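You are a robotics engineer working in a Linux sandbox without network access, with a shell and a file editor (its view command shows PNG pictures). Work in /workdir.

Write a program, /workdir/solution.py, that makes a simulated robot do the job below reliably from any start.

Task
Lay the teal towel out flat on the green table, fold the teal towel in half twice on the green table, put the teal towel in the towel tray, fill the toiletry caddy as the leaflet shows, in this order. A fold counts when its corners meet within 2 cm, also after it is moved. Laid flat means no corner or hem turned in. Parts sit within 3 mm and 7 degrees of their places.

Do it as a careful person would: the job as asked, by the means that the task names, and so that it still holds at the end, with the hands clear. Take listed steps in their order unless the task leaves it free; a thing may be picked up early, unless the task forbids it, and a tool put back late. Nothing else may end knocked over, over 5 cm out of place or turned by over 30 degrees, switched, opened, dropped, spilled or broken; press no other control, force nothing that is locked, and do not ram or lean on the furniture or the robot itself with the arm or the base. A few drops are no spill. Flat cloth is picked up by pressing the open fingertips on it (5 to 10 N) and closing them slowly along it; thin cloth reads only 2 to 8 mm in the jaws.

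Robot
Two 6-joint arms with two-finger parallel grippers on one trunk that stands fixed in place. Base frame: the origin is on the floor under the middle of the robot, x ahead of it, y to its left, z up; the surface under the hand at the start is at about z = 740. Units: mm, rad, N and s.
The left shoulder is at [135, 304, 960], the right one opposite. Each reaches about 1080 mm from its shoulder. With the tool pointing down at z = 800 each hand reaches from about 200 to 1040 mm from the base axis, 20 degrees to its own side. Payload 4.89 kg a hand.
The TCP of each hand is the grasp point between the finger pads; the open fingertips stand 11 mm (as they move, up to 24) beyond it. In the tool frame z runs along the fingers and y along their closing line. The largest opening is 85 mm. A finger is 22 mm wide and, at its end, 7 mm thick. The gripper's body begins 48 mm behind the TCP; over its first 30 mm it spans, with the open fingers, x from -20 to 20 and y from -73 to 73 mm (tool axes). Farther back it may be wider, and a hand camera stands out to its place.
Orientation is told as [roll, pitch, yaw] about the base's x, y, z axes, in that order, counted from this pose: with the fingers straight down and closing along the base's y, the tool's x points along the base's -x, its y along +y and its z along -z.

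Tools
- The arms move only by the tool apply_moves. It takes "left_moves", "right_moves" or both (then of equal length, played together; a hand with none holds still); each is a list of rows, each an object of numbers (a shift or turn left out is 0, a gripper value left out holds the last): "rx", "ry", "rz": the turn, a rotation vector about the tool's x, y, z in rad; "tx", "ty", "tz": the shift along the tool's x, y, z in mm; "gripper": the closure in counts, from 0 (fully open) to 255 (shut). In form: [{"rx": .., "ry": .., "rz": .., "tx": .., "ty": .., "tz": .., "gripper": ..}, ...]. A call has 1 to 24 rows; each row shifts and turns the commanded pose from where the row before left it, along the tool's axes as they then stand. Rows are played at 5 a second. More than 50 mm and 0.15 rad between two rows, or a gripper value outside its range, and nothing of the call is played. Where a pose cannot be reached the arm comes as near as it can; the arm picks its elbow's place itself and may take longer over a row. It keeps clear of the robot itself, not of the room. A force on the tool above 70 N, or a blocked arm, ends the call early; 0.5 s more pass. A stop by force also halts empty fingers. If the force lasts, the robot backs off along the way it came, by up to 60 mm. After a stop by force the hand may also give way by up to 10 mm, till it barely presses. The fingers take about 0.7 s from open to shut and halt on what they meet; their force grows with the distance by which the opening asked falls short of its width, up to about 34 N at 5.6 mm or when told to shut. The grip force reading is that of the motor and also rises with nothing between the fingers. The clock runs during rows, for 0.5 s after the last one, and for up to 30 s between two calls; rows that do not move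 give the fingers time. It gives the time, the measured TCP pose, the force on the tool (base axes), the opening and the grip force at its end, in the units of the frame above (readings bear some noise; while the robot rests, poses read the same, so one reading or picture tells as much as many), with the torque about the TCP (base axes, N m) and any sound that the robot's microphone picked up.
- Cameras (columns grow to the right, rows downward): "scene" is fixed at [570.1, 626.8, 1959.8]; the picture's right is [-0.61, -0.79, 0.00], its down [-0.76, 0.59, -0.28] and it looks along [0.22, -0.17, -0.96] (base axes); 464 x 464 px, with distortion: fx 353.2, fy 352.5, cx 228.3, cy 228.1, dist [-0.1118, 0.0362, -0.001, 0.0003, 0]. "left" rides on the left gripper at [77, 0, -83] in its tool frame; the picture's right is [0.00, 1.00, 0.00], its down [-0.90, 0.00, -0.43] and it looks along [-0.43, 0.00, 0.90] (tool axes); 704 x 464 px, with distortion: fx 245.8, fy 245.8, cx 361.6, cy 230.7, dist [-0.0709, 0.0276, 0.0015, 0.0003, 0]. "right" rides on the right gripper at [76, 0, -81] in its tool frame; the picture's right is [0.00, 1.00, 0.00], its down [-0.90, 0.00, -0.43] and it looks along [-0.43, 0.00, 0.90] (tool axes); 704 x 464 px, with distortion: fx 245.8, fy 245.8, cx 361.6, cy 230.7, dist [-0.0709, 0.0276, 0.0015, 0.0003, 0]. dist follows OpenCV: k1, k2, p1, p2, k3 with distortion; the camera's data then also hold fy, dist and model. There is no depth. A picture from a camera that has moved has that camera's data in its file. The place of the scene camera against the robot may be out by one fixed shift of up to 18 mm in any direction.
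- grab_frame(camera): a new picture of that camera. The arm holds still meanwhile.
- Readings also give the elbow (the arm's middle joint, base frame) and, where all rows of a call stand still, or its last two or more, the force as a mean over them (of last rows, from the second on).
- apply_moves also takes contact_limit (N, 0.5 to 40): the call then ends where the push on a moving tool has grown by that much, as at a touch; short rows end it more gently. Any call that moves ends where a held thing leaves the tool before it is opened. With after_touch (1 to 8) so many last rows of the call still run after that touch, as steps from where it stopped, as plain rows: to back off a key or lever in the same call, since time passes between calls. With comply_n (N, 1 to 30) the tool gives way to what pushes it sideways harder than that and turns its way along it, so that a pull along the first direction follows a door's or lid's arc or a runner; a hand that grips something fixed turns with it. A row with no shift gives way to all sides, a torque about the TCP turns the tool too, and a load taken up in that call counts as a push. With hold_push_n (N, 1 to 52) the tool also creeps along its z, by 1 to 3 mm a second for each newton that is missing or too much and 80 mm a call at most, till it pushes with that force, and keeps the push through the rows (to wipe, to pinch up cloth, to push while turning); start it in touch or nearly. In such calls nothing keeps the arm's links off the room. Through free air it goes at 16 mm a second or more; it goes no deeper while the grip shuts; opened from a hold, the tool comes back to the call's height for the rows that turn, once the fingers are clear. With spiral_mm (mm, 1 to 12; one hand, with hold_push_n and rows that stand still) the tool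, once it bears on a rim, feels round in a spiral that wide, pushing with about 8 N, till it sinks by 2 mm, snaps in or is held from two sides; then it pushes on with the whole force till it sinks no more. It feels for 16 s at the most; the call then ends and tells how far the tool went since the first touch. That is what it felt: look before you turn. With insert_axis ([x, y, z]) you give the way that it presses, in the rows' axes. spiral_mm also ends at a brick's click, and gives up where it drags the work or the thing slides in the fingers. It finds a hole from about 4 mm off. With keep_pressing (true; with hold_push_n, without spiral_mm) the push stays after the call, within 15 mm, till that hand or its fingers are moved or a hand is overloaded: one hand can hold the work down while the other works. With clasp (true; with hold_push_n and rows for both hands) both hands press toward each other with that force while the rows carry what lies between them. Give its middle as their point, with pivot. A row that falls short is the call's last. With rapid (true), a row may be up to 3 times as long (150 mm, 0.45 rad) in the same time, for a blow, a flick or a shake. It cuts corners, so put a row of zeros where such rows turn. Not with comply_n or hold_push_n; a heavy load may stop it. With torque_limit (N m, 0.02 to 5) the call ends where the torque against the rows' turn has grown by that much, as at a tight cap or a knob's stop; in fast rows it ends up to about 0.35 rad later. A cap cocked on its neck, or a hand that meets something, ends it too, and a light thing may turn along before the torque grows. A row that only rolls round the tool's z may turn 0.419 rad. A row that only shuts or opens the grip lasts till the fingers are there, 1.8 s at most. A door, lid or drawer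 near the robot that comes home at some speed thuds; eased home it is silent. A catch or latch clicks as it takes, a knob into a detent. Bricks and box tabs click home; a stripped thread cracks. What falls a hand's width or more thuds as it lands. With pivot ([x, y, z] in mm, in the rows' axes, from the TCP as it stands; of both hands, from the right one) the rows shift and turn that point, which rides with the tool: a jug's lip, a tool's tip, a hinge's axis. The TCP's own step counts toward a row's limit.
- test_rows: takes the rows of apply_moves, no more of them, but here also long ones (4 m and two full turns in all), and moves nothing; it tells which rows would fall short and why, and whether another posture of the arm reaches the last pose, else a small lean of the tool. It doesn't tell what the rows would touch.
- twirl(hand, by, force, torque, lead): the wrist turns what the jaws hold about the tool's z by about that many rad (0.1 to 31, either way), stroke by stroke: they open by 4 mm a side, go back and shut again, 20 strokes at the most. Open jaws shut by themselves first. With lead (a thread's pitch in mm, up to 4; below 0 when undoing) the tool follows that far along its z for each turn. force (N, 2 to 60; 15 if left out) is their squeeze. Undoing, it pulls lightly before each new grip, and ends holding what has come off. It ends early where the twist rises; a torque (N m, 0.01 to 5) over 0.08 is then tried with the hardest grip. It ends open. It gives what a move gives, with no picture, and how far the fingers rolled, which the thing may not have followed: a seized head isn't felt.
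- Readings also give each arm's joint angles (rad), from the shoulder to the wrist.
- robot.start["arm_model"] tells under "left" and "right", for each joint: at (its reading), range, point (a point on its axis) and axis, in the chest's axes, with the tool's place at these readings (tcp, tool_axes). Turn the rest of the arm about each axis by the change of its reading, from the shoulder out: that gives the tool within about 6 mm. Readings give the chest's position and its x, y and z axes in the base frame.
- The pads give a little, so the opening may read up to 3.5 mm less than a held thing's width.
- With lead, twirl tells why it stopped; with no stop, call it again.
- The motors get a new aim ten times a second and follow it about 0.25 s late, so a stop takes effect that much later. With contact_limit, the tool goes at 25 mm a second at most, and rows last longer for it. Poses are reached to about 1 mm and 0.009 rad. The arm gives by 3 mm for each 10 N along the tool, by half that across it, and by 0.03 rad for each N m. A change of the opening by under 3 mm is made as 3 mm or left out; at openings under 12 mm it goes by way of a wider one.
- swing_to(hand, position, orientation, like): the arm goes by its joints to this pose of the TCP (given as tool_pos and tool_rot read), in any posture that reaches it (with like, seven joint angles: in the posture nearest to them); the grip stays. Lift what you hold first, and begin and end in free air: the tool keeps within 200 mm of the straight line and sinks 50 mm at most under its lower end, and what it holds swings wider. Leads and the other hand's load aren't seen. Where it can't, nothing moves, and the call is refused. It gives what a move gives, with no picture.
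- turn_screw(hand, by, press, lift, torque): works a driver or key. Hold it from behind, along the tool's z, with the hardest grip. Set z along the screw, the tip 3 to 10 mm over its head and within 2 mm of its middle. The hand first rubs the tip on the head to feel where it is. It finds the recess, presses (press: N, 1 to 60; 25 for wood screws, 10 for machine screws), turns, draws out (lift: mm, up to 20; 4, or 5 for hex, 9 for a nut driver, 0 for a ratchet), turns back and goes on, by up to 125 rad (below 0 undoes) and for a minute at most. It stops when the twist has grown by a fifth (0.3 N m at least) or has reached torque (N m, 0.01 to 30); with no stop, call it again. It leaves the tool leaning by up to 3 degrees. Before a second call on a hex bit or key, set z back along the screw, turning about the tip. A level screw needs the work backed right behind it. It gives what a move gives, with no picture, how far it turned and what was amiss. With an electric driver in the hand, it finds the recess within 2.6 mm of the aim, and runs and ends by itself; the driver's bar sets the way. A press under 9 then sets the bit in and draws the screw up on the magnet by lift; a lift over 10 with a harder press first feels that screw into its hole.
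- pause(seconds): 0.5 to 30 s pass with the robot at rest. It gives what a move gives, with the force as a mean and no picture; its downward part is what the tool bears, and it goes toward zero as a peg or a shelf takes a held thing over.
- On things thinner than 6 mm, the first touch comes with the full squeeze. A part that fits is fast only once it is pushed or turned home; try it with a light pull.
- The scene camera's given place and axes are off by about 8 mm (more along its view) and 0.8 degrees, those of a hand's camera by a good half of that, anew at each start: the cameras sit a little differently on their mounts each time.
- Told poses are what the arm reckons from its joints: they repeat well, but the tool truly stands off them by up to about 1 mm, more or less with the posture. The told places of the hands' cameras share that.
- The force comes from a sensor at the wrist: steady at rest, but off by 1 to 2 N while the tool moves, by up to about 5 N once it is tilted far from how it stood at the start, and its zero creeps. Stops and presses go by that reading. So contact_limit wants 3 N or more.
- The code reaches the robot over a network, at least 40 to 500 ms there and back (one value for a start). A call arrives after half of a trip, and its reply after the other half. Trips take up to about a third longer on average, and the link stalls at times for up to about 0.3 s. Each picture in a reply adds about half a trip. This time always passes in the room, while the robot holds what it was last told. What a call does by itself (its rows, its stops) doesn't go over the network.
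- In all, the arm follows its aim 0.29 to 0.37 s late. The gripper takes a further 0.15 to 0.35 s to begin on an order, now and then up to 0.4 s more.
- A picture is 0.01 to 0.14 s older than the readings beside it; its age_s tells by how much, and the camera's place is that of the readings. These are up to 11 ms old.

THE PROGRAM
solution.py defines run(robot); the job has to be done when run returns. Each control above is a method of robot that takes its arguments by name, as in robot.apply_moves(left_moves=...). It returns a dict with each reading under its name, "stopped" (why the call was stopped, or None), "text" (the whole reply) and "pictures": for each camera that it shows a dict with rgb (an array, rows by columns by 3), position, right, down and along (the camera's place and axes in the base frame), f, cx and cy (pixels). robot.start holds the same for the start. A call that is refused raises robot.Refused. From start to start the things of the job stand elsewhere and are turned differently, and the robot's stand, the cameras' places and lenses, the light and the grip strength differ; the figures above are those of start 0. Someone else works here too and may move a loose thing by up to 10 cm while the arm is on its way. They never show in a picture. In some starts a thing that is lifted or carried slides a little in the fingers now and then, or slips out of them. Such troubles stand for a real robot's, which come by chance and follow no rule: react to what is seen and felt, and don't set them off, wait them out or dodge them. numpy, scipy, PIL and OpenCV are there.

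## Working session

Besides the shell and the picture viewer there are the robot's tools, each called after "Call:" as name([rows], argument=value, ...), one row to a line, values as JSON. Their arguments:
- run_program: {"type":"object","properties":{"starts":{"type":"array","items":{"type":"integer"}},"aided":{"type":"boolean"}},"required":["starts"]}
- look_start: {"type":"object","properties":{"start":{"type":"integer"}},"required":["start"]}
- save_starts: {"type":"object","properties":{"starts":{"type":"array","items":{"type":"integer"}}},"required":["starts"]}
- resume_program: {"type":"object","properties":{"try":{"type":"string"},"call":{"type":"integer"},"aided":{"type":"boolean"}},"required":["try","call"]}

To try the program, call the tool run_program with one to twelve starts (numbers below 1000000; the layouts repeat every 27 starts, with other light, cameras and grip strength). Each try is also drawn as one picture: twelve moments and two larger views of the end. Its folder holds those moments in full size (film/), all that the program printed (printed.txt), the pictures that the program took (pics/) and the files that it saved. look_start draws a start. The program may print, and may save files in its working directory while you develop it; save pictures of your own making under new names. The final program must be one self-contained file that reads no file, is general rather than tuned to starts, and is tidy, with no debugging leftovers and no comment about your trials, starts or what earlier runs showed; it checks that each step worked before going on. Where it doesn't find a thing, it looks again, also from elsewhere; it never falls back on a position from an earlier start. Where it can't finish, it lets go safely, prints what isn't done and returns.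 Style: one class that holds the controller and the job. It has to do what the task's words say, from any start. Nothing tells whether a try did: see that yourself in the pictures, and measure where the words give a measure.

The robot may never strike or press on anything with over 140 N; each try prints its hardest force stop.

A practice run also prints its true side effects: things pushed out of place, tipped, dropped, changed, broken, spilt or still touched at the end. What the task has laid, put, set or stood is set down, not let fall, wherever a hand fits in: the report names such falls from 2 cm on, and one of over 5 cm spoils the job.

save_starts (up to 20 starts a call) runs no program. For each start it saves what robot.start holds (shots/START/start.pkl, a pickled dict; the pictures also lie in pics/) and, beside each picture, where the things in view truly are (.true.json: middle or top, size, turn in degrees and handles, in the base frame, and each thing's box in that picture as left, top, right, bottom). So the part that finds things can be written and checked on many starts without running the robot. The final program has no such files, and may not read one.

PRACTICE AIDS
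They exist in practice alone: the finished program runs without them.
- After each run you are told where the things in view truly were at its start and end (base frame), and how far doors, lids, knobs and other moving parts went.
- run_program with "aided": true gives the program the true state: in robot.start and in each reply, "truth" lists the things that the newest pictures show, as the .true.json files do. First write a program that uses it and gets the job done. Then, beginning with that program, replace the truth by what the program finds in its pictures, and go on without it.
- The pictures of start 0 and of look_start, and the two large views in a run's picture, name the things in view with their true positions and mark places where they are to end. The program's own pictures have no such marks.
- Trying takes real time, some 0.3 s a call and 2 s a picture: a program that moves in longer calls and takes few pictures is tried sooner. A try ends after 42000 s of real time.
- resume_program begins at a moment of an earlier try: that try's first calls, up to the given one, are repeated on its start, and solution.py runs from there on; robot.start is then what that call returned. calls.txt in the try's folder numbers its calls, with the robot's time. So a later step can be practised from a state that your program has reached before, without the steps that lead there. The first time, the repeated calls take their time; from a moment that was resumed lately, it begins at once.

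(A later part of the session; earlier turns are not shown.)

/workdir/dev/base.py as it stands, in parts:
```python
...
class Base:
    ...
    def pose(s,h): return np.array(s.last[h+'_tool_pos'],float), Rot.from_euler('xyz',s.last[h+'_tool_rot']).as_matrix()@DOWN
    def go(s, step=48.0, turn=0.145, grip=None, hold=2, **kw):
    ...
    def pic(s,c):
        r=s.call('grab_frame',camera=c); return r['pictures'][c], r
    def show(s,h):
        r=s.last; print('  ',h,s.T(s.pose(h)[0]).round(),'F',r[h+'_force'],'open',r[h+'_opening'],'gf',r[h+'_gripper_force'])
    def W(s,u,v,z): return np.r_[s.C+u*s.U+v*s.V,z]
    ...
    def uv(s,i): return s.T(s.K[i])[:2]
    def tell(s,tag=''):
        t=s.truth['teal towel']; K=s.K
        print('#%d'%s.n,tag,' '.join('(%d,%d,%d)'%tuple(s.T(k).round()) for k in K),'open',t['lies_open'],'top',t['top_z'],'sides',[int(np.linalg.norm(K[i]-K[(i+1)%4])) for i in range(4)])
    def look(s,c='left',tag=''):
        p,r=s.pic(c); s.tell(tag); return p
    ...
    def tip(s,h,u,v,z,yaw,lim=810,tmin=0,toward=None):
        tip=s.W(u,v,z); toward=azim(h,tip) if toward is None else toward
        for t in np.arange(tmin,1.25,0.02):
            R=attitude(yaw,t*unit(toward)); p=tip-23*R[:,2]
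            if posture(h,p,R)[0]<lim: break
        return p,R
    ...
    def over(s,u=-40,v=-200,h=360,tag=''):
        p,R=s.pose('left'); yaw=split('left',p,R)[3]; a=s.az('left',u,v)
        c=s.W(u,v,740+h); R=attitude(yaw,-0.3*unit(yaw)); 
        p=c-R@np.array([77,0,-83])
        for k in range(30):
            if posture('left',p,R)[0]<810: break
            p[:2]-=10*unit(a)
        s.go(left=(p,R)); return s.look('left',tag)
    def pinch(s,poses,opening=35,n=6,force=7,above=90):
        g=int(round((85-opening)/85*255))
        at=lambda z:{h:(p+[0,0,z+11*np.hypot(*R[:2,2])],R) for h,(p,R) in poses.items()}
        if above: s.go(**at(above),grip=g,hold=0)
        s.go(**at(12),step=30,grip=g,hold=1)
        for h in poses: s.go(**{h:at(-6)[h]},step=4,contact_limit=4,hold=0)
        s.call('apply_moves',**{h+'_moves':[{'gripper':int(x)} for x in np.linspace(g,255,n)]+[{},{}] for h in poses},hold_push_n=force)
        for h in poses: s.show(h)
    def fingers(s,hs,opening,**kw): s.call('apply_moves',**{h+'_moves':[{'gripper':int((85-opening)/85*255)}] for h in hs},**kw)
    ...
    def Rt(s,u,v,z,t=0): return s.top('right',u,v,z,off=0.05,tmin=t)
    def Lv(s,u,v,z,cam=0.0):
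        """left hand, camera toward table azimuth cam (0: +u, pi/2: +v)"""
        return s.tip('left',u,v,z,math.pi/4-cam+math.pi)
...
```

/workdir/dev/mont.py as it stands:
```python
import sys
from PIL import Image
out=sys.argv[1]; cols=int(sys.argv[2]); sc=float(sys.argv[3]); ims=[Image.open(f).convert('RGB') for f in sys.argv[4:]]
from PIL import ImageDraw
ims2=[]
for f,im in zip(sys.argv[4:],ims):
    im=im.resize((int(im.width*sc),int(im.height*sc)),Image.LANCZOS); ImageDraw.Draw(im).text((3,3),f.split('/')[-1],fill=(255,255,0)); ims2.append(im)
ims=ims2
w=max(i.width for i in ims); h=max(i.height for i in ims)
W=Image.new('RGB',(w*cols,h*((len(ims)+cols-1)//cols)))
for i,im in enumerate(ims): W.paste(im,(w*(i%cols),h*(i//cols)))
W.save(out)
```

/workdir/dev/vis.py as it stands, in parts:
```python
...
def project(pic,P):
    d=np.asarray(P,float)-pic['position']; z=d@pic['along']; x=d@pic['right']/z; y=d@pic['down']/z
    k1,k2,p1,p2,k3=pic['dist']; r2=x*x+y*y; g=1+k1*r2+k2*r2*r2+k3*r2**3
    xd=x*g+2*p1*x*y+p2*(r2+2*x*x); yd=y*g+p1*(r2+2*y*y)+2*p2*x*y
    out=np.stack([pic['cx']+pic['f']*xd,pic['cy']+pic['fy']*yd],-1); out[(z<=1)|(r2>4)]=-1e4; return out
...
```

View /workdir/pics/a.png

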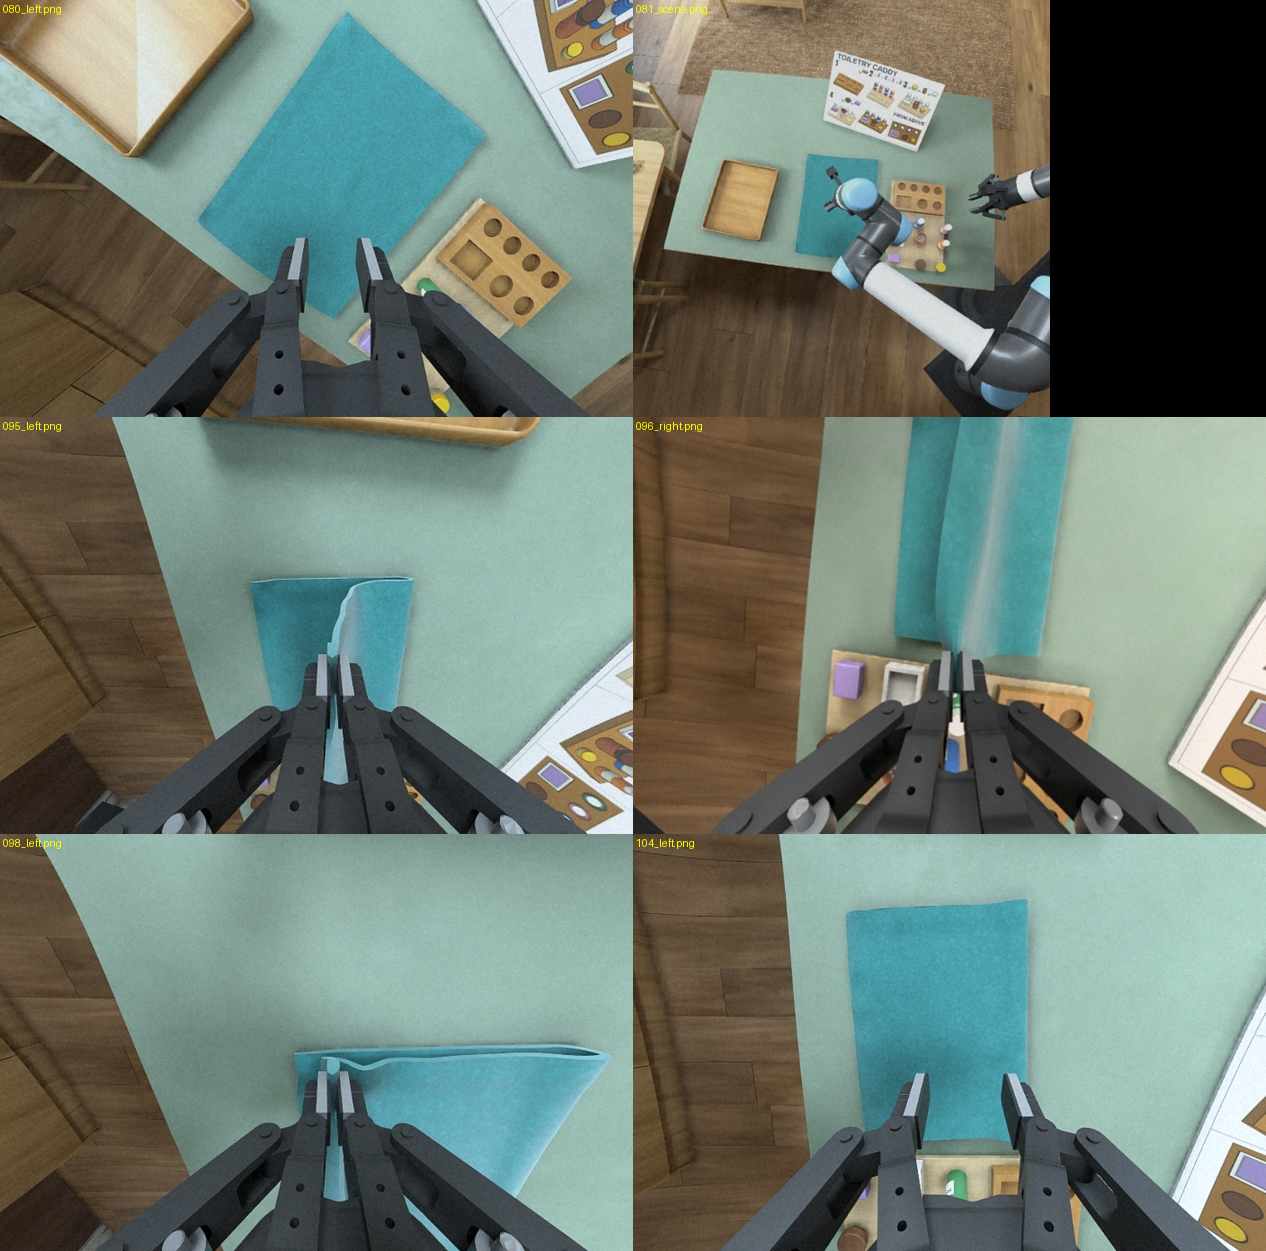

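View /workdir/start0/pics/000_scene.png

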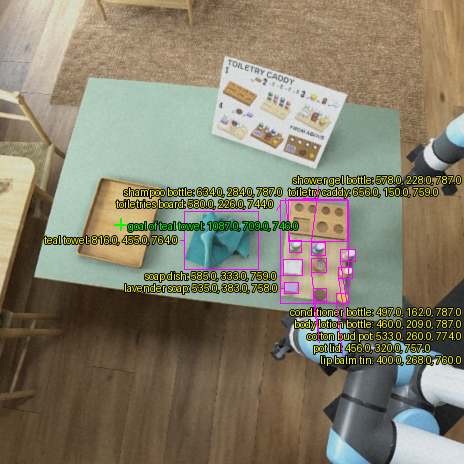

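```bash
cd /workdir; cat dev/e7.py; cat > dev/e9.py <<'EOF'
def zfold(b,pl,pr,L,bl,br,il,ir,d=33,ur=-160,v0=-340):
    sr=pr+[16,10]; sl=pl+[-16,10]
    b.pinch({'right':b.Rt(*sr,741),'left':b.Lv(*sl,741)},opening=35); b.tell('pinched')
    ul=ur+np.linalg.norm(sl-sr)-3; ell=L-d
    both=lambda v,z,t=0.0:dict(left=b.Lv(ul,v,741+z),right=b.Rt(ur,v,741+z,t))
    b.both([dict(right=b.Rt(*(sr+[0,30]),820),left=b.Lv(*(sl+[0,30]),820)),both(v0+60,ell-70,.4),both(v0-30,ell+25,.5)],step=35,hold=4); b.tell('hang'); b.show('left')
    sm=L/2-5; top=ell-sm+12
    path=[both(v0-10,ell,.5),both(v0+40,ell-30,.5),both(v0+25+sm,top,.4)]
    b.both(path,step=25,hold=0); b.tell('half')
    vb=(b.uv(bl)[1]+b.uv(br)[1])/2; yc=v0+25+sm; ye=vb+d+55
    b.both([both(yc-(yc-ye)*math.sin(p),20+(top-20)*math.cos(p),.3) for p in (.3,.6,.9,1.2,1.57)]+[both(ye-25,12,.3)],step=22); b.look('left','low'); b.look('right')
    tl,tr=b.uv(bl)+[-16,d+5],b.uv(br)+[16,d+5]
    b.both([dict(left=b.Lv(*tl,753),right=b.Rt(*tr,753,.3))],step=12); b.look('left','pulled'); b.look('right'); b.show('left'); b.show('right')
    b.fingers(['left','right'],45); b.tell('open')
    b.go(**{h:(b.pose(h)[0]+[0,0,90],None) for h in ('left','right')},step=25,hold=0); b.tell('up')
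    print('ERR left',(b.uv(il)-b.uv(bl)).round(),'right',(b.uv(ir)-b.uv(br)).round())
    b.go(right=b.Rt(-330,-100,950,0.2))
def slide(b,c,cam0,c1,cam1,opening=85,force=7):
    g=int((85-opening)*3)
    b.go(left=b.Lv(*c,800,cam0),grip=g,hold=0); b.go(left=b.Lv(*c,752,cam0),step=25,hold=1)
    b.go(left=b.Lv(*c,725,cam0),step=4,contact_limit=4,hold=0); b.show('left')
    p,R=b.pose('left'); q,R1=b.Lv(*c1,0,cam1); q[2]=p[2]
    b.go(left=(q,R1),step=15,turn=0.1,hold_push_n=force,hold=1); b.show('left'); b.tell('slid')
    b.go(left=(b.pose('left')[0]+[0,0,60],None),step=25,hold=0); b.tell('off')
def run(robot):
    b=Base(robot); b.tell()
    zfold(b,b.uv(3),b.uv(0),410,2,1,3,0)
    b.over(u=-20,v=-200,h=280,tag='fold1')
    c=(b.uv(0)+b.uv(1)+b.uv(2)+b.uv(3))/4+[0,100]
    slide(b,c,0.0,np.array([-10,-200]),math.pi/2)
    b.over(u=-20,v=-200,h=280,tag='turned')
EOF
cat dev/base.py dev/e9.py > solution.py
```

```text
def run(robot):
    b=Base(robot); b.tell()
    def slide(s,d,force,yaw=-math.pi/4):
        P=lambda q,z:b.tip('left',q[0],q[1],z,yaw)
        b.go(left=[P(s,800),P(s,765)],grip=255)
        b.go(left=P(s,742),step=3,contact_limit=force,hold=0); b.show('left')
        z=b.pose('left')[0][2]-23
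        b.go(left=P(s+d,z),step=6); b.show('left'); b.tell('slid')
        b.go(left=P(s+d,800)); b.tell('up')
    slide(b.uv(2)+[-25,55],np.array([0,25.]),3)
    slide(b.uv(1)+[25,45],np.array([0,12.]),3)
    b.over(u=0,v=-250,h=250,tag='trimmed')
    k=[b.uv(i) for i in range(4)]
    s=np.array([k[3][0]-8,k[3][1]+85]); t=np.array([k[0][0]+10+38,k[0][1]+85])
    yaw=-math.pi/4
    P=lambda q,z:b.tip('left',q[0],q[1],z,yaw)
    b.pinch({'left':P(s,741)},opening=40); b.tell('pinched')
    b.go(left=[P(s+(t-s)*f,741+z) for f,z in [(0.05,25),(0.17,70),(0.35,105),(0.55,115),(0.75,95),(0.92,55),(1,30),(1,20)]],step=20); b.look('left','down'); b.show('left')
    b.release(['left'],up=100)
    b.over(u=-80,v=-250,h=230,tag='fold2')
    k=[b.uv(i) for i in range(4)]; m=np.mean(k,0)
    s=m+[60,8]; yaw=-3*math.pi/4+math.pi   # closing along v
    b.pinch({'left':P(s,741)},opening=50); b.look('left','pinched4')
    b.go(left=[P(s+[0,20],790),P(s+[0,100],940),P(s+[0,100],990)],step=25); b.tell('lifted'); b.show('left')
    b.look('scene')
    tr=b.T(np.array(b.truth['towel tray inside']['top'])); print(tr)
    b.go(right=b.top('right',-330,-230,960,off=0.05,tmin=1.1)); b.look('right')
    u=tr[0]-25
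    Q=lambda v,z,t=0:b.tip('left',u,v,z,yaw,tmin=t,lim=814)
    b.go(left=Q(tr[1]+60,990),step=35); b.tell('over tray'); b.look('right')
    b.go(left=[Q(tr[1]+70,935),Q(tr[1]+10,880),Q(tr[1]-60,800),Q(tr[1]-75,775)],step=20); b.tell('down'); b.show('left'); b.look('left')
    b.release(['left'],opening=40,up=100); b.tell('released')
    b.over(u=tr[0]-60,v=tr[1]-60,h=260,tag='tray')
```

Call:
resume_program(try="007_start0", call=60, aided=true)

```text
start 0: the program ran to its end; ended at 177 s after 28 calls; force stops 0; side effects: none; picture: runs/011_start0/film.png
truly, at the start (base frame, mm): teal towel middle [816.0, 455.0, 764.0], its own corners [[929.0, 456.0, 743.0], [792.0, 402.0, 742.0], [774.0, 332.0, 749.0], [836.0, 606.0, 746.0]], 26% lying open; green table top [958.0, 315.0, 740.0], turned -135.0 degrees; towel tray inside top [1087.0, 709.0, 746.0], turned -140.0 degrees; toiletry caddy middle [656.0, 150.0, 759.0], turned -135.0 degrees; shampoo bottle middle [634.0, 284.0, 787.0], turned -135.0 degrees; conditioner bottle middle [497.0, 162.0, 787.0], turned -158.0 degrees; shower gel bottle middle [578.0, 228.0, 787.0], turned -135.0 degrees; body lotion bottle middle [460.0, 209.0, 787.0], turned -175.0 degrees; soap dish middle [585.0, 333.0, 759.0], turned -135.0 degrees; lavender soap middle [535.0, 383.0, 758.0], turned -135.0 degrees; cotton bud pot middle [533.0, 260.0, 774.0], turned -112.0 degrees; pot lid middle [456.0, 320.0, 757.0], turned -138.0 degrees; lip balm tin middle [400.0, 268.0, 760.0], turned -82.0 degrees; toiletries board middle [580.0, 226.0, 744.0], turned -135.0 degrees
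truly, at the end (base frame, mm): teal towel middle [775.0, 398.0, 753.0], its own corners [[923.0, 390.0, 744.0], [832.0, 260.0, 750.0], [627.0, 325.0, 756.0], [655.0, 355.0, 748.0]], 38% lying open; green table top [958.0, 315.0, 740.0], turned -135.0 degrees; towel tray inside top [1087.0, 709.0, 746.0], turned -140.0 degrees; toiletry caddy middle [656.0, 150.0, 759.0], turned -135.0 degrees; shampoo bottle middle [634.0, 284.0, 787.0], turned -135.0 degrees; conditioner bottle middle [497.0, 162.0, 787.0], turned -158.0 degrees; shower gel bottle middle [578.0, 228.0, 787.0], turned -135.0 degrees; body lotion bottle middle [460.0, 209.0, 787.0], turned -175.0 degrees; soap dish middle [585.0, 333.0, 759.0], turned -135.0 degrees; lavender soap middle [535.0, 383.0, 758.0], turned -135.0 degrees; cotton bud pot middle [533.0, 260.0, 774.0], turned -112.0 degrees; pot lid middle [456.0, 320.0, 757.0], turned -138.0 degrees; lip balm tin middle [400.0, 268.0, 760.0], turned -82.0 degrees; toiletries board middle [580.0, 226.0, 744.0], turned -135.0 degrees; towel tray middle [1087.0, 709.0, 754.0], turned -140.0 degrees; caddy leaflet middle [1043.0, 43.0, 873.0], turned -149.0 degrees
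33.2
   left [ 111. -354.  767.] F [0.0, -1.5, 7.8] open 3.9 gf 33.6
#7 pinched (-162,-346,743) (-158,39,743) (139,34,746) (128,-356,742) open 0.99 top 755.0 sides [384, 296, 389, 290]
   off right [ 1.  -0.9 -4. ] posture [ 8.07820e+02  8.60000e-01 -2.99000e+00  1.25153e+03]
#8 hang (-170,-366,1130) (-175,-378,751) (120,-375,748) (117,-373,1138) open 0.07 top 1151.0 sides [379, 294, 390, 286]
   left [ 100. -371. 1163.] F [-0.3, 0.0, -0.6] open 3.9 gf 33.8
#9 half (-173,-115,927) (-175,-368,750) (120,-377,746) (117,-117,928) open 0.66 top 942.0 sides [308, 295, 317, 289]
#11 low (-171,-307,751) (-175,-371,750) (111,-387,745) (119,-310,751) open 0.52 top 765.0 sides [63, 286, 77, 289]
#12  (-171,-307,751) (-175,-371,750) (111,-387,745) (119,-310,751) open 0.52 top 765.0 sides [63, 286, 77, 289]
#14 pulled (-172,-329,750) (-181,-389,750) (100,-428,745) (112,-350,751) open 0.52 top 765.0 sides [60, 283, 79, 285]
#15  (-172,-329,750) (-181,-389,750) (100,-428,745) (112,-350,751) open 0.52 top 765.0 sides [60, 283, 79, 285]
   left [  95. -349.  776.] F [0.6, -0.6, 2.0] open 3.9 gf 33.6
   right [-168. -330.  774.] F [0.8, 0.2, 3.8] open 3.9 gf 33.7
#16 open (-177,-334,751) (-185,-374,751) (110,-411,745) (112,-339,749) open 0.52 top 766.0 sides [40, 296, 71, 289]
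#17 up (-177,-354,749) (-185,-380,751) (108,-412,745) (112,-352,749) open 0.52 top 768.0 sides [27, 294, 60, 288]
ERR left [ 4. 60.] right [ 8. 26.]
#20 fold1 (-177,-354,749) (-185,-380,751) (108,-412,745) (112,-352,749) open 0.52 top 768.0 sides [27, 294, 60, 288]
   left [ -35. -274.  759.] F [-0.7, -0.2, 2.5] open 85.1 gf 0.3
  #25 stopped= True hardest press of base, trunk or arm so far: 70 N | stops so far: 1 | stopped in row 24 (left hand): the arm was blocked (forearm on something outside); the commanded pose is now the measured one
   off left [-29.1   3.2  33.6] posture [4.9739e+02 3.1000e-01 2.2300e+00 7.4301e+02]
   left [ -44. -238.  792.] F [-5.4, -2.0, 18.8] open 84.9 gf 0.1
#25 slid (28,-78,743) (-128,-50,750) (-226,-242,755) (-185,-243,748) open 0.38 top 798.0 sides [158, 215, 42, 268]
  #26 stopped= False hardest press of base, trunk or arm so far: 70 N | stops so far: 1
#26 off (28,-78,744) (-128,-50,750) (-227,-241,756) (-186,-243,748) open 0.38 top 797.0 sides [158, 215, 41, 270]
  #27 stopped= False hardest press of base, trunk or arm so far: 70 N | stops so far: 1
#28 turned (28,-78,744) (-128,-50,750) (-227,-241,756) (-186,-243,748) open 0.38 top 797.0 sides [158, 215, 41, 270]
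```

```bash
cd /workdir; ls runs/011_start0/pics; python3 dev/mont.py pics/a.png 2 0.9 $(ls runs/011_start0/pics/*.png | tail -6)
```

```text
080_left.json
080_left.png
081_scene.json
081_scene.png
094_left.json
094_left.png
095_right.json
095_right.png
097_left.json
097_left.png
098_right.json
098_right.png
104_left.json
104_left.png
115_left.json
115_left.png
```

View /workdir/pics/a.png

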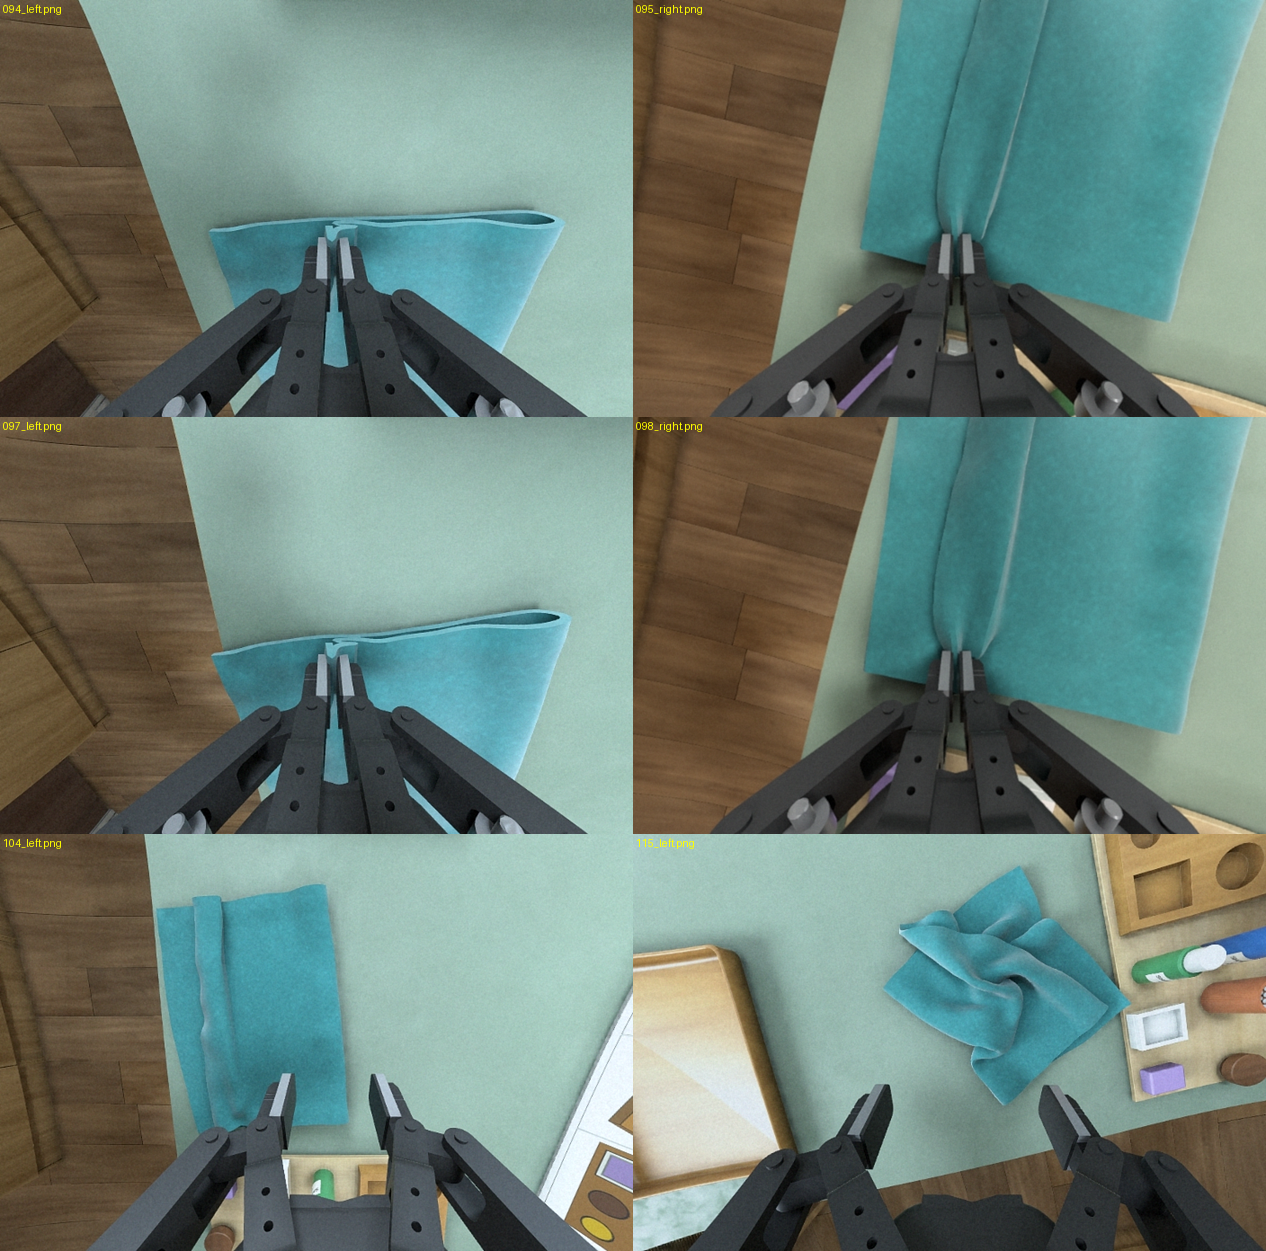

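```bash
cd /workdir; cat > dev/e10.py <<'EOF'
def project(pic,P):
    d=np.asarray(P,float)-pic['position']; z=d@pic['along']; x=d@pic['right']/z; y=d@pic['down']/z
    k1,k2,p1,p2,k3=pic['dist']; r2=x*x+y*y; g=1+k1*r2+k2*r2*r2+k3*r2**3
    xd=x*g+2*p1*x*y+p2*(r2+2*x*x); yd=y*g+p1*(r2+2*y*y)+2*p2*x*y
    out=np.stack([pic['cx']+pic['f']*xd,pic['cy']+pic['fy']*yd],-1); out[(z<=1)|(r2>4)]=-1e4; return out
def span(b,pic,u,z0,z1):
    im=cv2.GaussianBlur(pic['rgb'].astype(np.float32),(0,0),0.8)+4; t=np.log(im[...,2]/im[...,0]); v=np.arange(-430,50,0.5); out=[]
    for z,k in ((z0,0),(z1,-1)):
        q=project(pic,np.array([b.W(u,x,z) for x in v])).astype(np.float32)
        m=cv2.remap(t,q[None,:,0],q[None,:,1],cv2.INTER_LINEAR)[0]>0.42
        out.append(v[m][k] if m.any() else np.nan)
    return out
def zfold(b,pl,pr,L,bl,br,il,ir,S,d=33,ur=-160,v0=-325,zend=24,zf=757,zb=745,times=2):
    sr=pr+[16,10]; sl=pl+[-16,10]
    b.pinch({'right':b.Rt(*sr,741),'left':b.Lv(*sl,741)},opening=35); b.tell('pinched')
    ul=ur+np.linalg.norm(sl-sr)-3; ell=L-d; lt=S-d
    both=lambda v,z,t=0.0:dict(left=b.Lv(ul,v,741+z),right=b.Rt(ur,v,741+z,t))
    b.both([dict(right=b.Rt(*(sr+[0,30]),820),left=b.Lv(*(sl+[0,30]),820)),both(v0+60,ell-70,.4),both(v0-30,ell+25,.5)],step=35,hold=4); b.tell('hang'); b.show('left')
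    b.both([both(v0-10,ell,.5),both(v0+40,ell-30,.5),both(v0+25+S,lt,.4)],step=25,hold=2); b.tell('half')
    for it in range(times):
        kl,kr=b.uv(bl),b.uv(br)
        at=lambda x,z:dict(left=b.Lv(kl[0]-16,kl[1]+S-x,741+z),right=b.Rt(kr[0]+16,kr[1]+S-x,741+z,.3))
        arc=[at(-15,lt-10),at(.35*lt,.88*lt),at(.68*lt,.63*lt),at(.865*lt,.37*lt),at(.96*lt,zend)]
        if it: b.both(arc[::-1][1:],step=25,hold=0)
        for part in (arc[:4],arc[4:]):
            b.both(part,step=20); l=b.look('left','arc'); r=b.pic('right')[0]
            print('   span L',span(b,l,kl[0]-8,zb,zf),'R',span(b,r,kr[0]+12,zb,zf))
        b.show('left'); b.show('right')
    b.fingers(['left','right'],45); b.tell('open')
    b.go(**{h:(b.pose(h)[0]+[0,0,90],None) for h in ('left','right')},step=25,hold=0); b.tell('up')
    print('ERR left',(b.uv(il)-b.uv(bl)).round(),'right',(b.uv(ir)-b.uv(br)).round())
def turn(b,pl,pr,pr1,ang):
    at=lambda l,r,z,a=0:dict(left=b.Lv(*l,z,a),right=b.Rt(*r,z,.3))
    b.both([at(pl,pr,830)],grip=255,hold=0); b.both([at(pl,pr,765)],step=25,hold=1)
    for h in ('left','right'): b.go(**{h:at(pl,pr,735)[h]},step=4,contact_limit=3.5,hold=0); b.show(h)
    z=b.pose('left')[0][2]-23; path=[]
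    for f in np.linspace(0,1,7)[1:]:
        a=ang*f; M=np.array([[math.cos(a),-math.sin(a)],[math.sin(a),math.cos(a)]]); r=pr+(pr1-pr)*f
        path.append(at(r+M@(pl-pr),r,z,a))
    b.both(path,step=22,hold_push_n=3,hold=1); b.show('left'); b.show('right'); b.tell('turned')
    b.go(**{h:(b.pose(h)[0]+[0,0,90],None) for h in ('left','right')},step=25,hold=0); b.tell('up')
def run(robot):
    b=Base(robot); b.tell()
    zfold(b,b.uv(3),b.uv(0),410,2,1,3,0,202)
    b.go(right=b.Rt(-300,-100,950,0.2))
    b.over(u=-20,v=-200,h=280,tag='fold1')
    turn(b,b.uv(2)+[-30,35],b.uv(1)+[30,160],np.array([-135,-310]),math.pi/2)
    b.go(right=b.Rt(-300,-100,950,0.2))
    b.over(u=-60,v=-200,h=280,tag='turned')
EOF
cat dev/base.py dev/e10.py > solution.py
```

```text
(no output)
```

Call:
resume_program(try="007_start0", call=60, aided=true)

```text
start 0: the program ran to its end; ended at 199 s after 38 calls; force stops 0; side effects: none; picture: runs/012_start0/film.png
truly, at the start (base frame, mm): teal towel middle [816.0, 455.0, 764.0], its own corners [[929.0, 456.0, 743.0], [792.0, 402.0, 742.0], [774.0, 332.0, 749.0], [836.0, 606.0, 746.0]], 26% lying open; green table top [958.0, 315.0, 740.0], turned -135.0 degrees; towel tray inside top [1087.0, 709.0, 746.0], turned -140.0 degrees; toiletry caddy middle [656.0, 150.0, 759.0], turned -135.0 degrees; shampoo bottle middle [634.0, 284.0, 787.0], turned -135.0 degrees; conditioner bottle middle [497.0, 162.0, 787.0], turned -158.0 degrees; shower gel bottle middle [578.0, 228.0, 787.0], turned -135.0 degrees; body lotion bottle middle [460.0, 209.0, 787.0], turned -175.0 degrees; soap dish middle [585.0, 333.0, 759.0], turned -135.0 degrees; lavender soap middle [535.0, 383.0, 758.0], turned -135.0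 degrees; cotton bud pot middle [533.0, 260.0, 774.0], turned -112.0 degrees; pot lid middle [456.0, 320.0, 757.0], turned -138.0 degrees; lip balm tin middle [400.0, 268.0, 760.0], turned -82.0 degrees; toiletries board middle [580.0, 226.0, 744.0], turned -135.0 degrees
truly, at the end (base frame, mm): teal towel middle [785.0, 383.0, 747.0], its own corners [[755.0, 528.0, 753.0], [737.0, 547.0, 749.0], [949.0, 390.0, 747.0], [948.0, 380.0, 751.0]], 48% lying open; green table top [958.0, 315.0, 740.0], turned -135.0 degrees; towel tray inside top [1087.0, 709.0, 746.0], turned -140.0 degrees; toiletry caddy middle [656.0, 150.0, 759.0], turned -135.0 degrees; shampoo bottle middle [634.0, 284.0, 787.0], turned -135.0 degrees; conditioner bottle middle [497.0, 162.0, 787.0], turned -158.0 degrees; shower gel bottle middle [578.0, 228.0, 787.0], turned -135.0 degrees; body lotion bottle middle [460.0, 209.0, 787.0], turned -175.0 degrees; soap dish middle [585.0, 333.0, 759.0], turned -135.0 degrees; lavender soap middle [535.0, 383.0, 758.0], turned -135.0 degrees; cotton bud pot middle [533.0, 260.0, 774.0], turned -112.0 degrees; pot lid middle [456.0, 320.0, 757.0], turned -138.0 degrees; lip balm tin middle [400.0, 268.0, 760.0], turned -82.0 degrees; toiletries board middle [580.0, 226.0, 744.0], turned -135.0 degrees; caddy leaflet middle [1043.0, 43.0, 873.0], turned -149.0 degrees
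.1 -3.6] posture [ 8.08420e+02  8.50000e-01 -2.98000e+00  1.25677e+03]
#8 hang (-168,-351,1130) (-164,-385,747) (128,-366,748) (117,-356,1138) open 0.09 top 1151.0 sides [384, 292, 390, 284]
   left [ 100. -354. 1163.] F [0.0, -0.3, -0.5] open 5.5 gf 5.4
#9 half (-173,-98,906) (-166,-359,750) (128,-357,746) (118,-100,909) open 0.66 top 922.0 sides [303, 294, 304, 291]
#11 arc (-162,-301,798) (-167,-358,750) (128,-357,746) (128,-302,802) open 0.52 top 815.0 sides [74, 294, 78, 289]
   span L [np.float64(-350.5), np.float64(-159.5)] R [np.float64(-357.0), np.float64(-172.5)]
#14 arc (-162,-316,760) (-167,-358,750) (128,-357,746) (129,-319,763) open 0.52 top 777.0 sides [43, 294, 41, 291]
   span L [np.float64(-351.0), np.float64(-166.5)] R [np.float64(-357.5), np.float64(-177.0)]
   left [ 113. -317.  788.] F [-0.2, 0.0, -0.2] open 5.5 gf 5.2
   right [-160. -316.  786.] F [-0.3, 0.5, 1.0] open 5.3 gf 4.3
#18 arc (-163,-298,798) (-167,-358,750) (128,-357,746) (129,-304,802) open 0.52 top 815.0 sides [76, 294, 77, 291]
   span L [np.float64(-350.5), np.float64(-159.5)] R [np.float64(-357.0), np.float64(-172.0)]
#21 arc (-163,-315,760) (-167,-358,750) (128,-357,746) (129,-319,764) open 0.52 top 777.0 sides [43, 294, 42, 292]
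   span L [np.float64(-351.0), np.float64(-169.0)] R [np.float64(-357.0), np.float64(-176.5)]
   left [ 112. -317.  788.] F [-0.4, -0.6, 0.1] open 5.5 gf 5.5
   right [-161. -315.  786.] F [0.2, 0.6, 1.0] open 5.3 gf 4.5
#23 open (-163,-339,758) (-167,-358,750) (128,-357,744) (129,-351,751) open 0.52 top 769.0 sides [20, 294, 9, 291]
#24 up (-163,-350,752) (-167,-359,749) (128,-357,744) (129,-351,751) open 0.52 top 760.0 sides [10, 294, 9, 292]
ERR left [1. 6.] right [4. 9.]
#27 fold1 (-163,-350,752) (-167,-359,749) (128,-357,744) (129,-351,751) open 0.52 top 760.0 sides [10, 294, 9, 292]
   left [  98. -322.  771.] F [-0.6, -0.5, 2.4] open 0.0 gf 25.4
   right [-147. -197.  773.] F [-0.2, 0.6, 3.5] open 0.0 gf 25.6
   off right [0.9 0.5 3.9] posture [ 8.0655e+02  8.2000e-01 -2.9600e+00  9.2569e+02]
   left [-12. -76. 772.] F [-1.0, 2.2, 2.5] open 0.0 gf 25.9
   right [-146. -307.  773.] F [1.5, -0.6, 2.8] open 0.0 gf 24.3
#34 turned (6,-291,752) (7,-320,750) (34,-106,749) (-9,-107,771) open 0.41 top 781.0 sides [29, 215, 48, 185]
#35 up (7,-294,753) (8,-320,749) (47,-59,747) (39,-53,751) open 0.48 top 780.0 sides [26, 263, 10, 243]
#38 turned (7,-294,753) (8,-320,749) (47,-59,747) (39,-53,751) open 0.48 top 780.0 sides [26, 263, 10, 243]
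```

```bash
cd /workdir; R=$(ls -d runs/* | tail -1); cat $R/printed.txt; python3 dev/mont.py pics/a.png 2 0.9 $(ls $R/pics/*.png | tail -6)
```

```text
#1  (-169,-360,744) (-153,50,743) (136,44,746) (127,-366,743) open 0.99 top 748.0 sides [410, 289, 409, 295]
   right [-161. -348.  768.] F [1.0, 2.0, 7.8] open 5.3 gf 5.3
   left [ 111. -355.  767.] F [0.3, -1.6, 7.6] open 6.0 gf 5.5
#7 pinched (-163,-348,743) (-158,38,743) (137,35,746) (127,-356,743) open 0.99 top 756.0 sides [386, 295, 391, 290]
   off right [ 2.6  1.1 -3.6] posture [ 8.08420e+02  8.50000e-01 -2.98000e+00  1.25677e+03]
#8 hang (-168,-351,1130) (-164,-385,747) (128,-366,748) (117,-356,1138) open 0.09 top 1151.0 sides [384, 292, 390, 284]
   left [ 100. -354. 1163.] F [0.0, -0.3, -0.5] open 5.5 gf 5.4
#9 half (-173,-98,906) (-166,-359,750) (128,-357,746) (118,-100,909) open 0.66 top 922.0 sides [303, 294, 304, 291]
#11 arc (-162,-301,798) (-167,-358,750) (128,-357,746) (128,-302,802) open 0.52 top 815.0 sides [74, 294, 78, 289]
   span L [np.float64(-350.5), np.float64(-159.5)] R [np.float64(-357.0), np.float64(-172.5)]
#14 arc (-162,-316,760) (-167,-358,750) (128,-357,746) (129,-319,763) open 0.52 top 777.0 sides [43, 294, 41, 291]
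   span L [np.float64(-351.0), np.float64(-166.5)] R [np.float64(-357.5), np.float64(-177.0)]
   left [ 113. -317.  788.] F [-0.2, 0.0, -0.2] open 5.5 gf 5.2
   right [-160. -316.  786.] F [-0.3, 0.5, 1.0] open 5.3 gf 4.3
#18 arc (-163,-298,798) (-167,-358,750) (128,-357,746) (129,-304,802) open 0.52 top 815.0 sides [76, 294, 77, 291]
   span L [np.float64(-350.5), np.float64(-159.5)] R [np.float64(-357.0), np.float64(-172.0)]
#21 arc (-163,-315,760) (-167,-358,750) (128,-357,746) (129,-319,764) open 0.52 top 777.0 sides [43, 294, 42, 292]
   span L [np.float64(-351.0), np.float64(-169.0)] R [np.float64(-357.0), np.float64(-176.5)]
   left [ 112. -317.  788.] F [-0.4, -0.6, 0.1] open 5.5 gf 5.5
   right [-161. -315.  786.] F [0.2, 0.6, 1.0] open 5.3 gf 4.5
#23 open (-163,-339,758) (-167,-358,750) (128,-357,744) (129,-351,751) open 0.52 top 769.0 sides [20, 294, 9, 291]
#24 up (-163,-350,752) (-167,-359,749) (128,-357,744) (129,-351,751) open 0.52 top 760.0 sides [10, 294, 9, 292]
ERR left [1. 6.] right [4. 9.]
#27 fold1 (-163,-350,752) (-167,-359,749) (128,-357,744) (129,-351,751) open 0.52 top 760.0 sides [10, 294, 9, 292]
   left [  98. -322.  771.] F [-0.6, -0.5, 2.4] open 0.0 gf 25.4
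   right [-147. -197.  773.] F [-0.2, 0.6, 3.5] open 0.0 gf 25.6
   off right [0.9 0.5 3.9] posture [ 8.0655e+02  8.2000e-01 -2.9600e+00  9.2569e+02]
   left [-12. -76. 772.] F [-1.0, 2.2, 2.5] open 0.0 gf 25.9
   right [-146. -307.  773.] F [1.5, -0.6, 2.8] open 0.0 gf 24.3
#34 turned (6,-291,752) (7,-320,750) (34,-106,749) (-9,-107,771) open 0.41 top 781.0 sides [29, 215, 48, 185]
#35 up (7,-294,753) (8,-320,749) (47,-59,747) (39,-53,751) open 0.48 top 780.0 sides [26, 263, 10, 243]
#38 turned (7,-294,753) (8,-320,749) (47,-59,747) (39,-53,751) open 0.48 top 780.0 sides [26, 263, 10, 243]
```

View /workdir/pics/a.png

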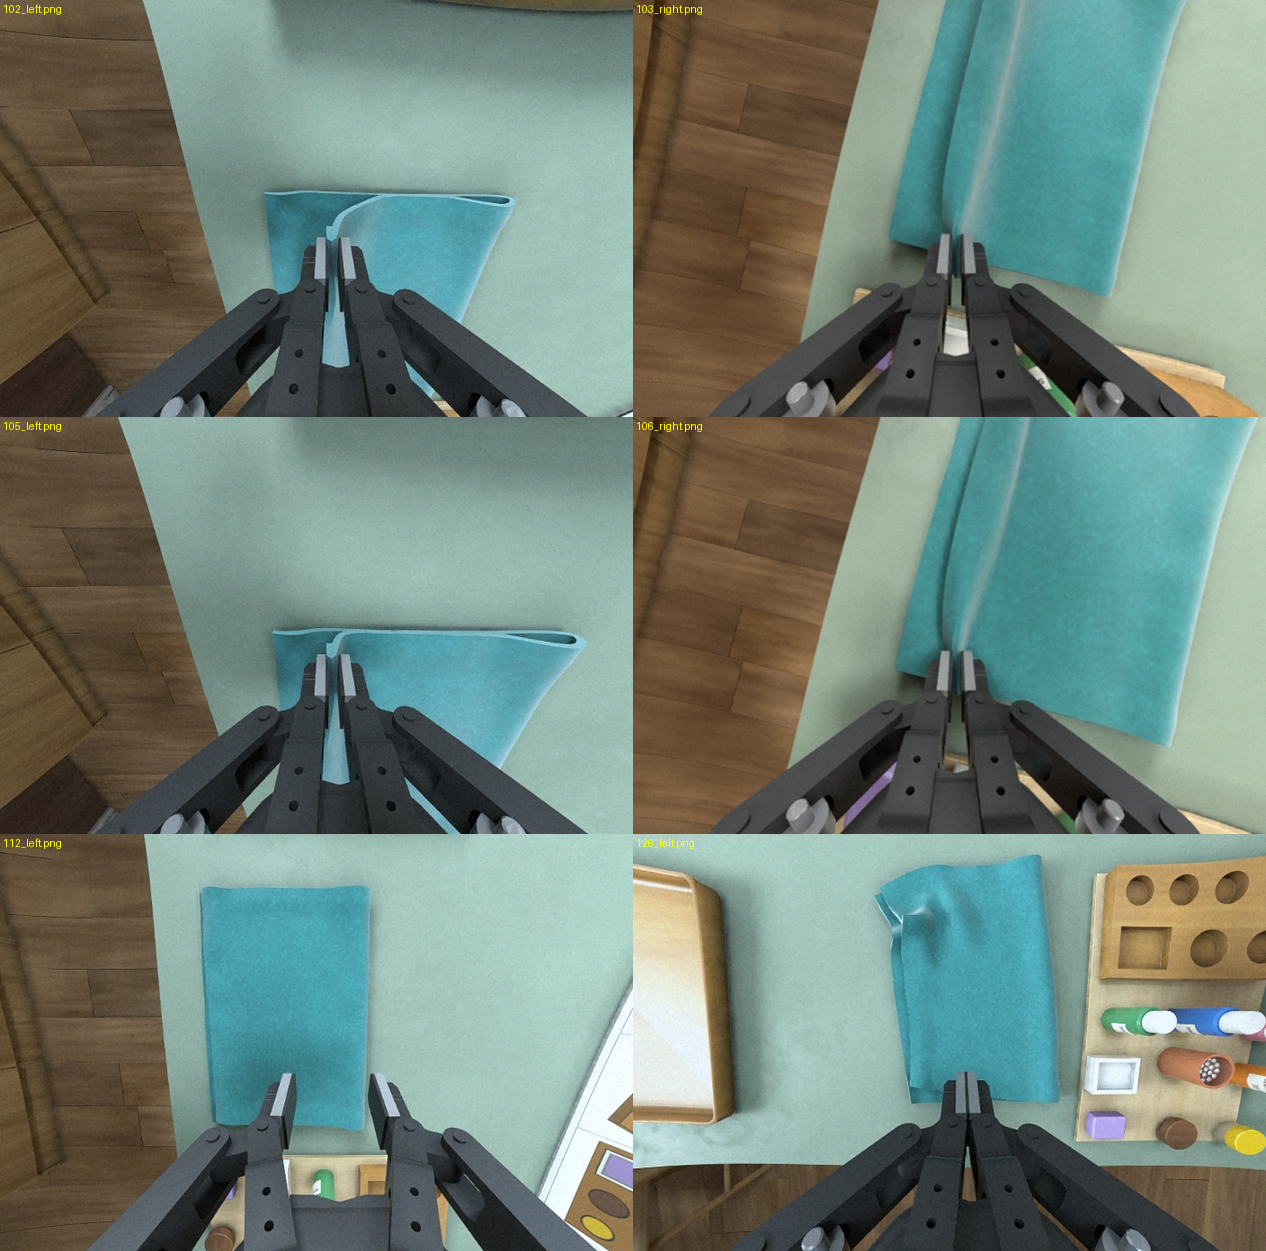

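```bash
cd /workdir; sed -n '78,116p' runs/012_start0/calls.txt | cut -c1-220
```

```text
78 161.0 s grab_frame
79 161.2 s grab_frame
80 163.1 s apply_moves
81 163.2 s grab_frame
82 163.4 s grab_frame
83 165.1 s apply_moves
84 166.6 s apply_moves
85 169.1 s apply_moves
86 171.2 s apply_moves
87 171.4 s grab_frame
88 173.6 s apply_moves
89 175.2 s apply_moves
90 177.2 s apply_moves
91 179.1 s apply_moves
92 184.7 s apply_moves
93 190.2 s apply_moves
94 193.0 s apply_moves
95 194.5 s apply_moves
96 196.9 s apply_moves
97 198.8 s apply_moves
98 199.0 s grab_frame
```

```bash
cd /workdir; python3 - <<'EOF'
s=open('dev/e10.py').read()
head=s[:s.index('def zfold')]
open('dev/e11.py','w').write(head+'''
RCAM=0.0
def Rc(b,u,v,z,cam=0.0,t=0): return b.tip('right',u,v,z,math.pi/4-cam+math.pi,tmin=t,toward=math.pi/4-cam)
def arcs(b,bl,br,il,ir,S,lt,zend,zb,zf,off):
    kl,kr=b.uv(bl),b.uv(br) if br is not None else b.uv(bl)+[-195,0]
    at=lambda x,z:dict(left=b.Lv(kl[0]-off[0],kl[1]+S-x,741+z),right=Rc(b,kr[0]+off[1],kr[1]+S-x,741+z,t=.3))
    arc=[at(-15,lt-10),at(.35*lt,.88*lt),at(.68*lt,.66*lt),at(.865*lt,.3*lt+zend*.6),at(.96*lt,zend)]
    for part in (arc[:4],arc[4:]):
        b.both(part,step=20); l=b.look('left','arc'); r=b.pic('right')[0]
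        print('   span L',span(b,l,kl[0]-8,zb,zf),'R',span(b,r,kr[0]+12,zb,zf))
    b.show('left'); b.show('right')
    b.fingers(['left','right'],45); b.tell('open')
    b.go(**{h:(b.pose(h)[0]+[0,0,90],None) for h in ('left','right')},step=25,hold=0); b.tell('up')
def run(robot):
    b=Base(robot); b.tell()
    sl=np.array([-155,-334.]); sr=np.array([-149,-195.])
    b.go(left=b.Lv(*sl,900,-math.pi/2),hold=0)
    b.pinch({'left':b.Lv(*sl,746,-math.pi/2),'right':Rc(b,*sr,748,RCAM)},opening=40); print(b.last['text'][-400:])
    b.fingers(['left','right'],0); b.show('left'); b.show('right'); b.look('right','pinched')
    w=np.linalg.norm(sl-sr)-2; ur=-135; v0=-330; ell=295-30; S=145; lt=S-30
    def turned(f,r,z):
        a=f*math.pi/2; l=r+w*np.array([math.sin(a),-math.cos(a)])
        return dict(left=b.Lv(*l,741+z,a-math.pi/2),right=Rc(b,*r,741+z,RCAM*(1-f),.4))
    b.both([turned(0,sr+[20,0],80),turned(.25,np.array([-120,-230]),200),turned(.5,np.array([-120,-270]),ell+30),turned(1,np.array([ur,v0-30]),ell+30)],step=30,hold=4); b.look('scene','hang'); b.show('left'); b.show('right')
    both=lambda v,z:turned(1,np.array([ur,v]),z)
    b.both([both(v0-10,ell),both(v0+40,ell-30),both(v0+25+S,lt)],step=25,hold=2); b.look('left','half')
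    arcs(b,2,None,3,0,S,lt,36,750,765,(18,195-18-w))
    b.go(right=b.Rt(-300,-100,950,0.2))
    b.over(u=-60,v=-260,h=220,tag='fold2')
''')
EOF
cat dev/base.py dev/e11.py > solution.py
```

```text
(no output)
```

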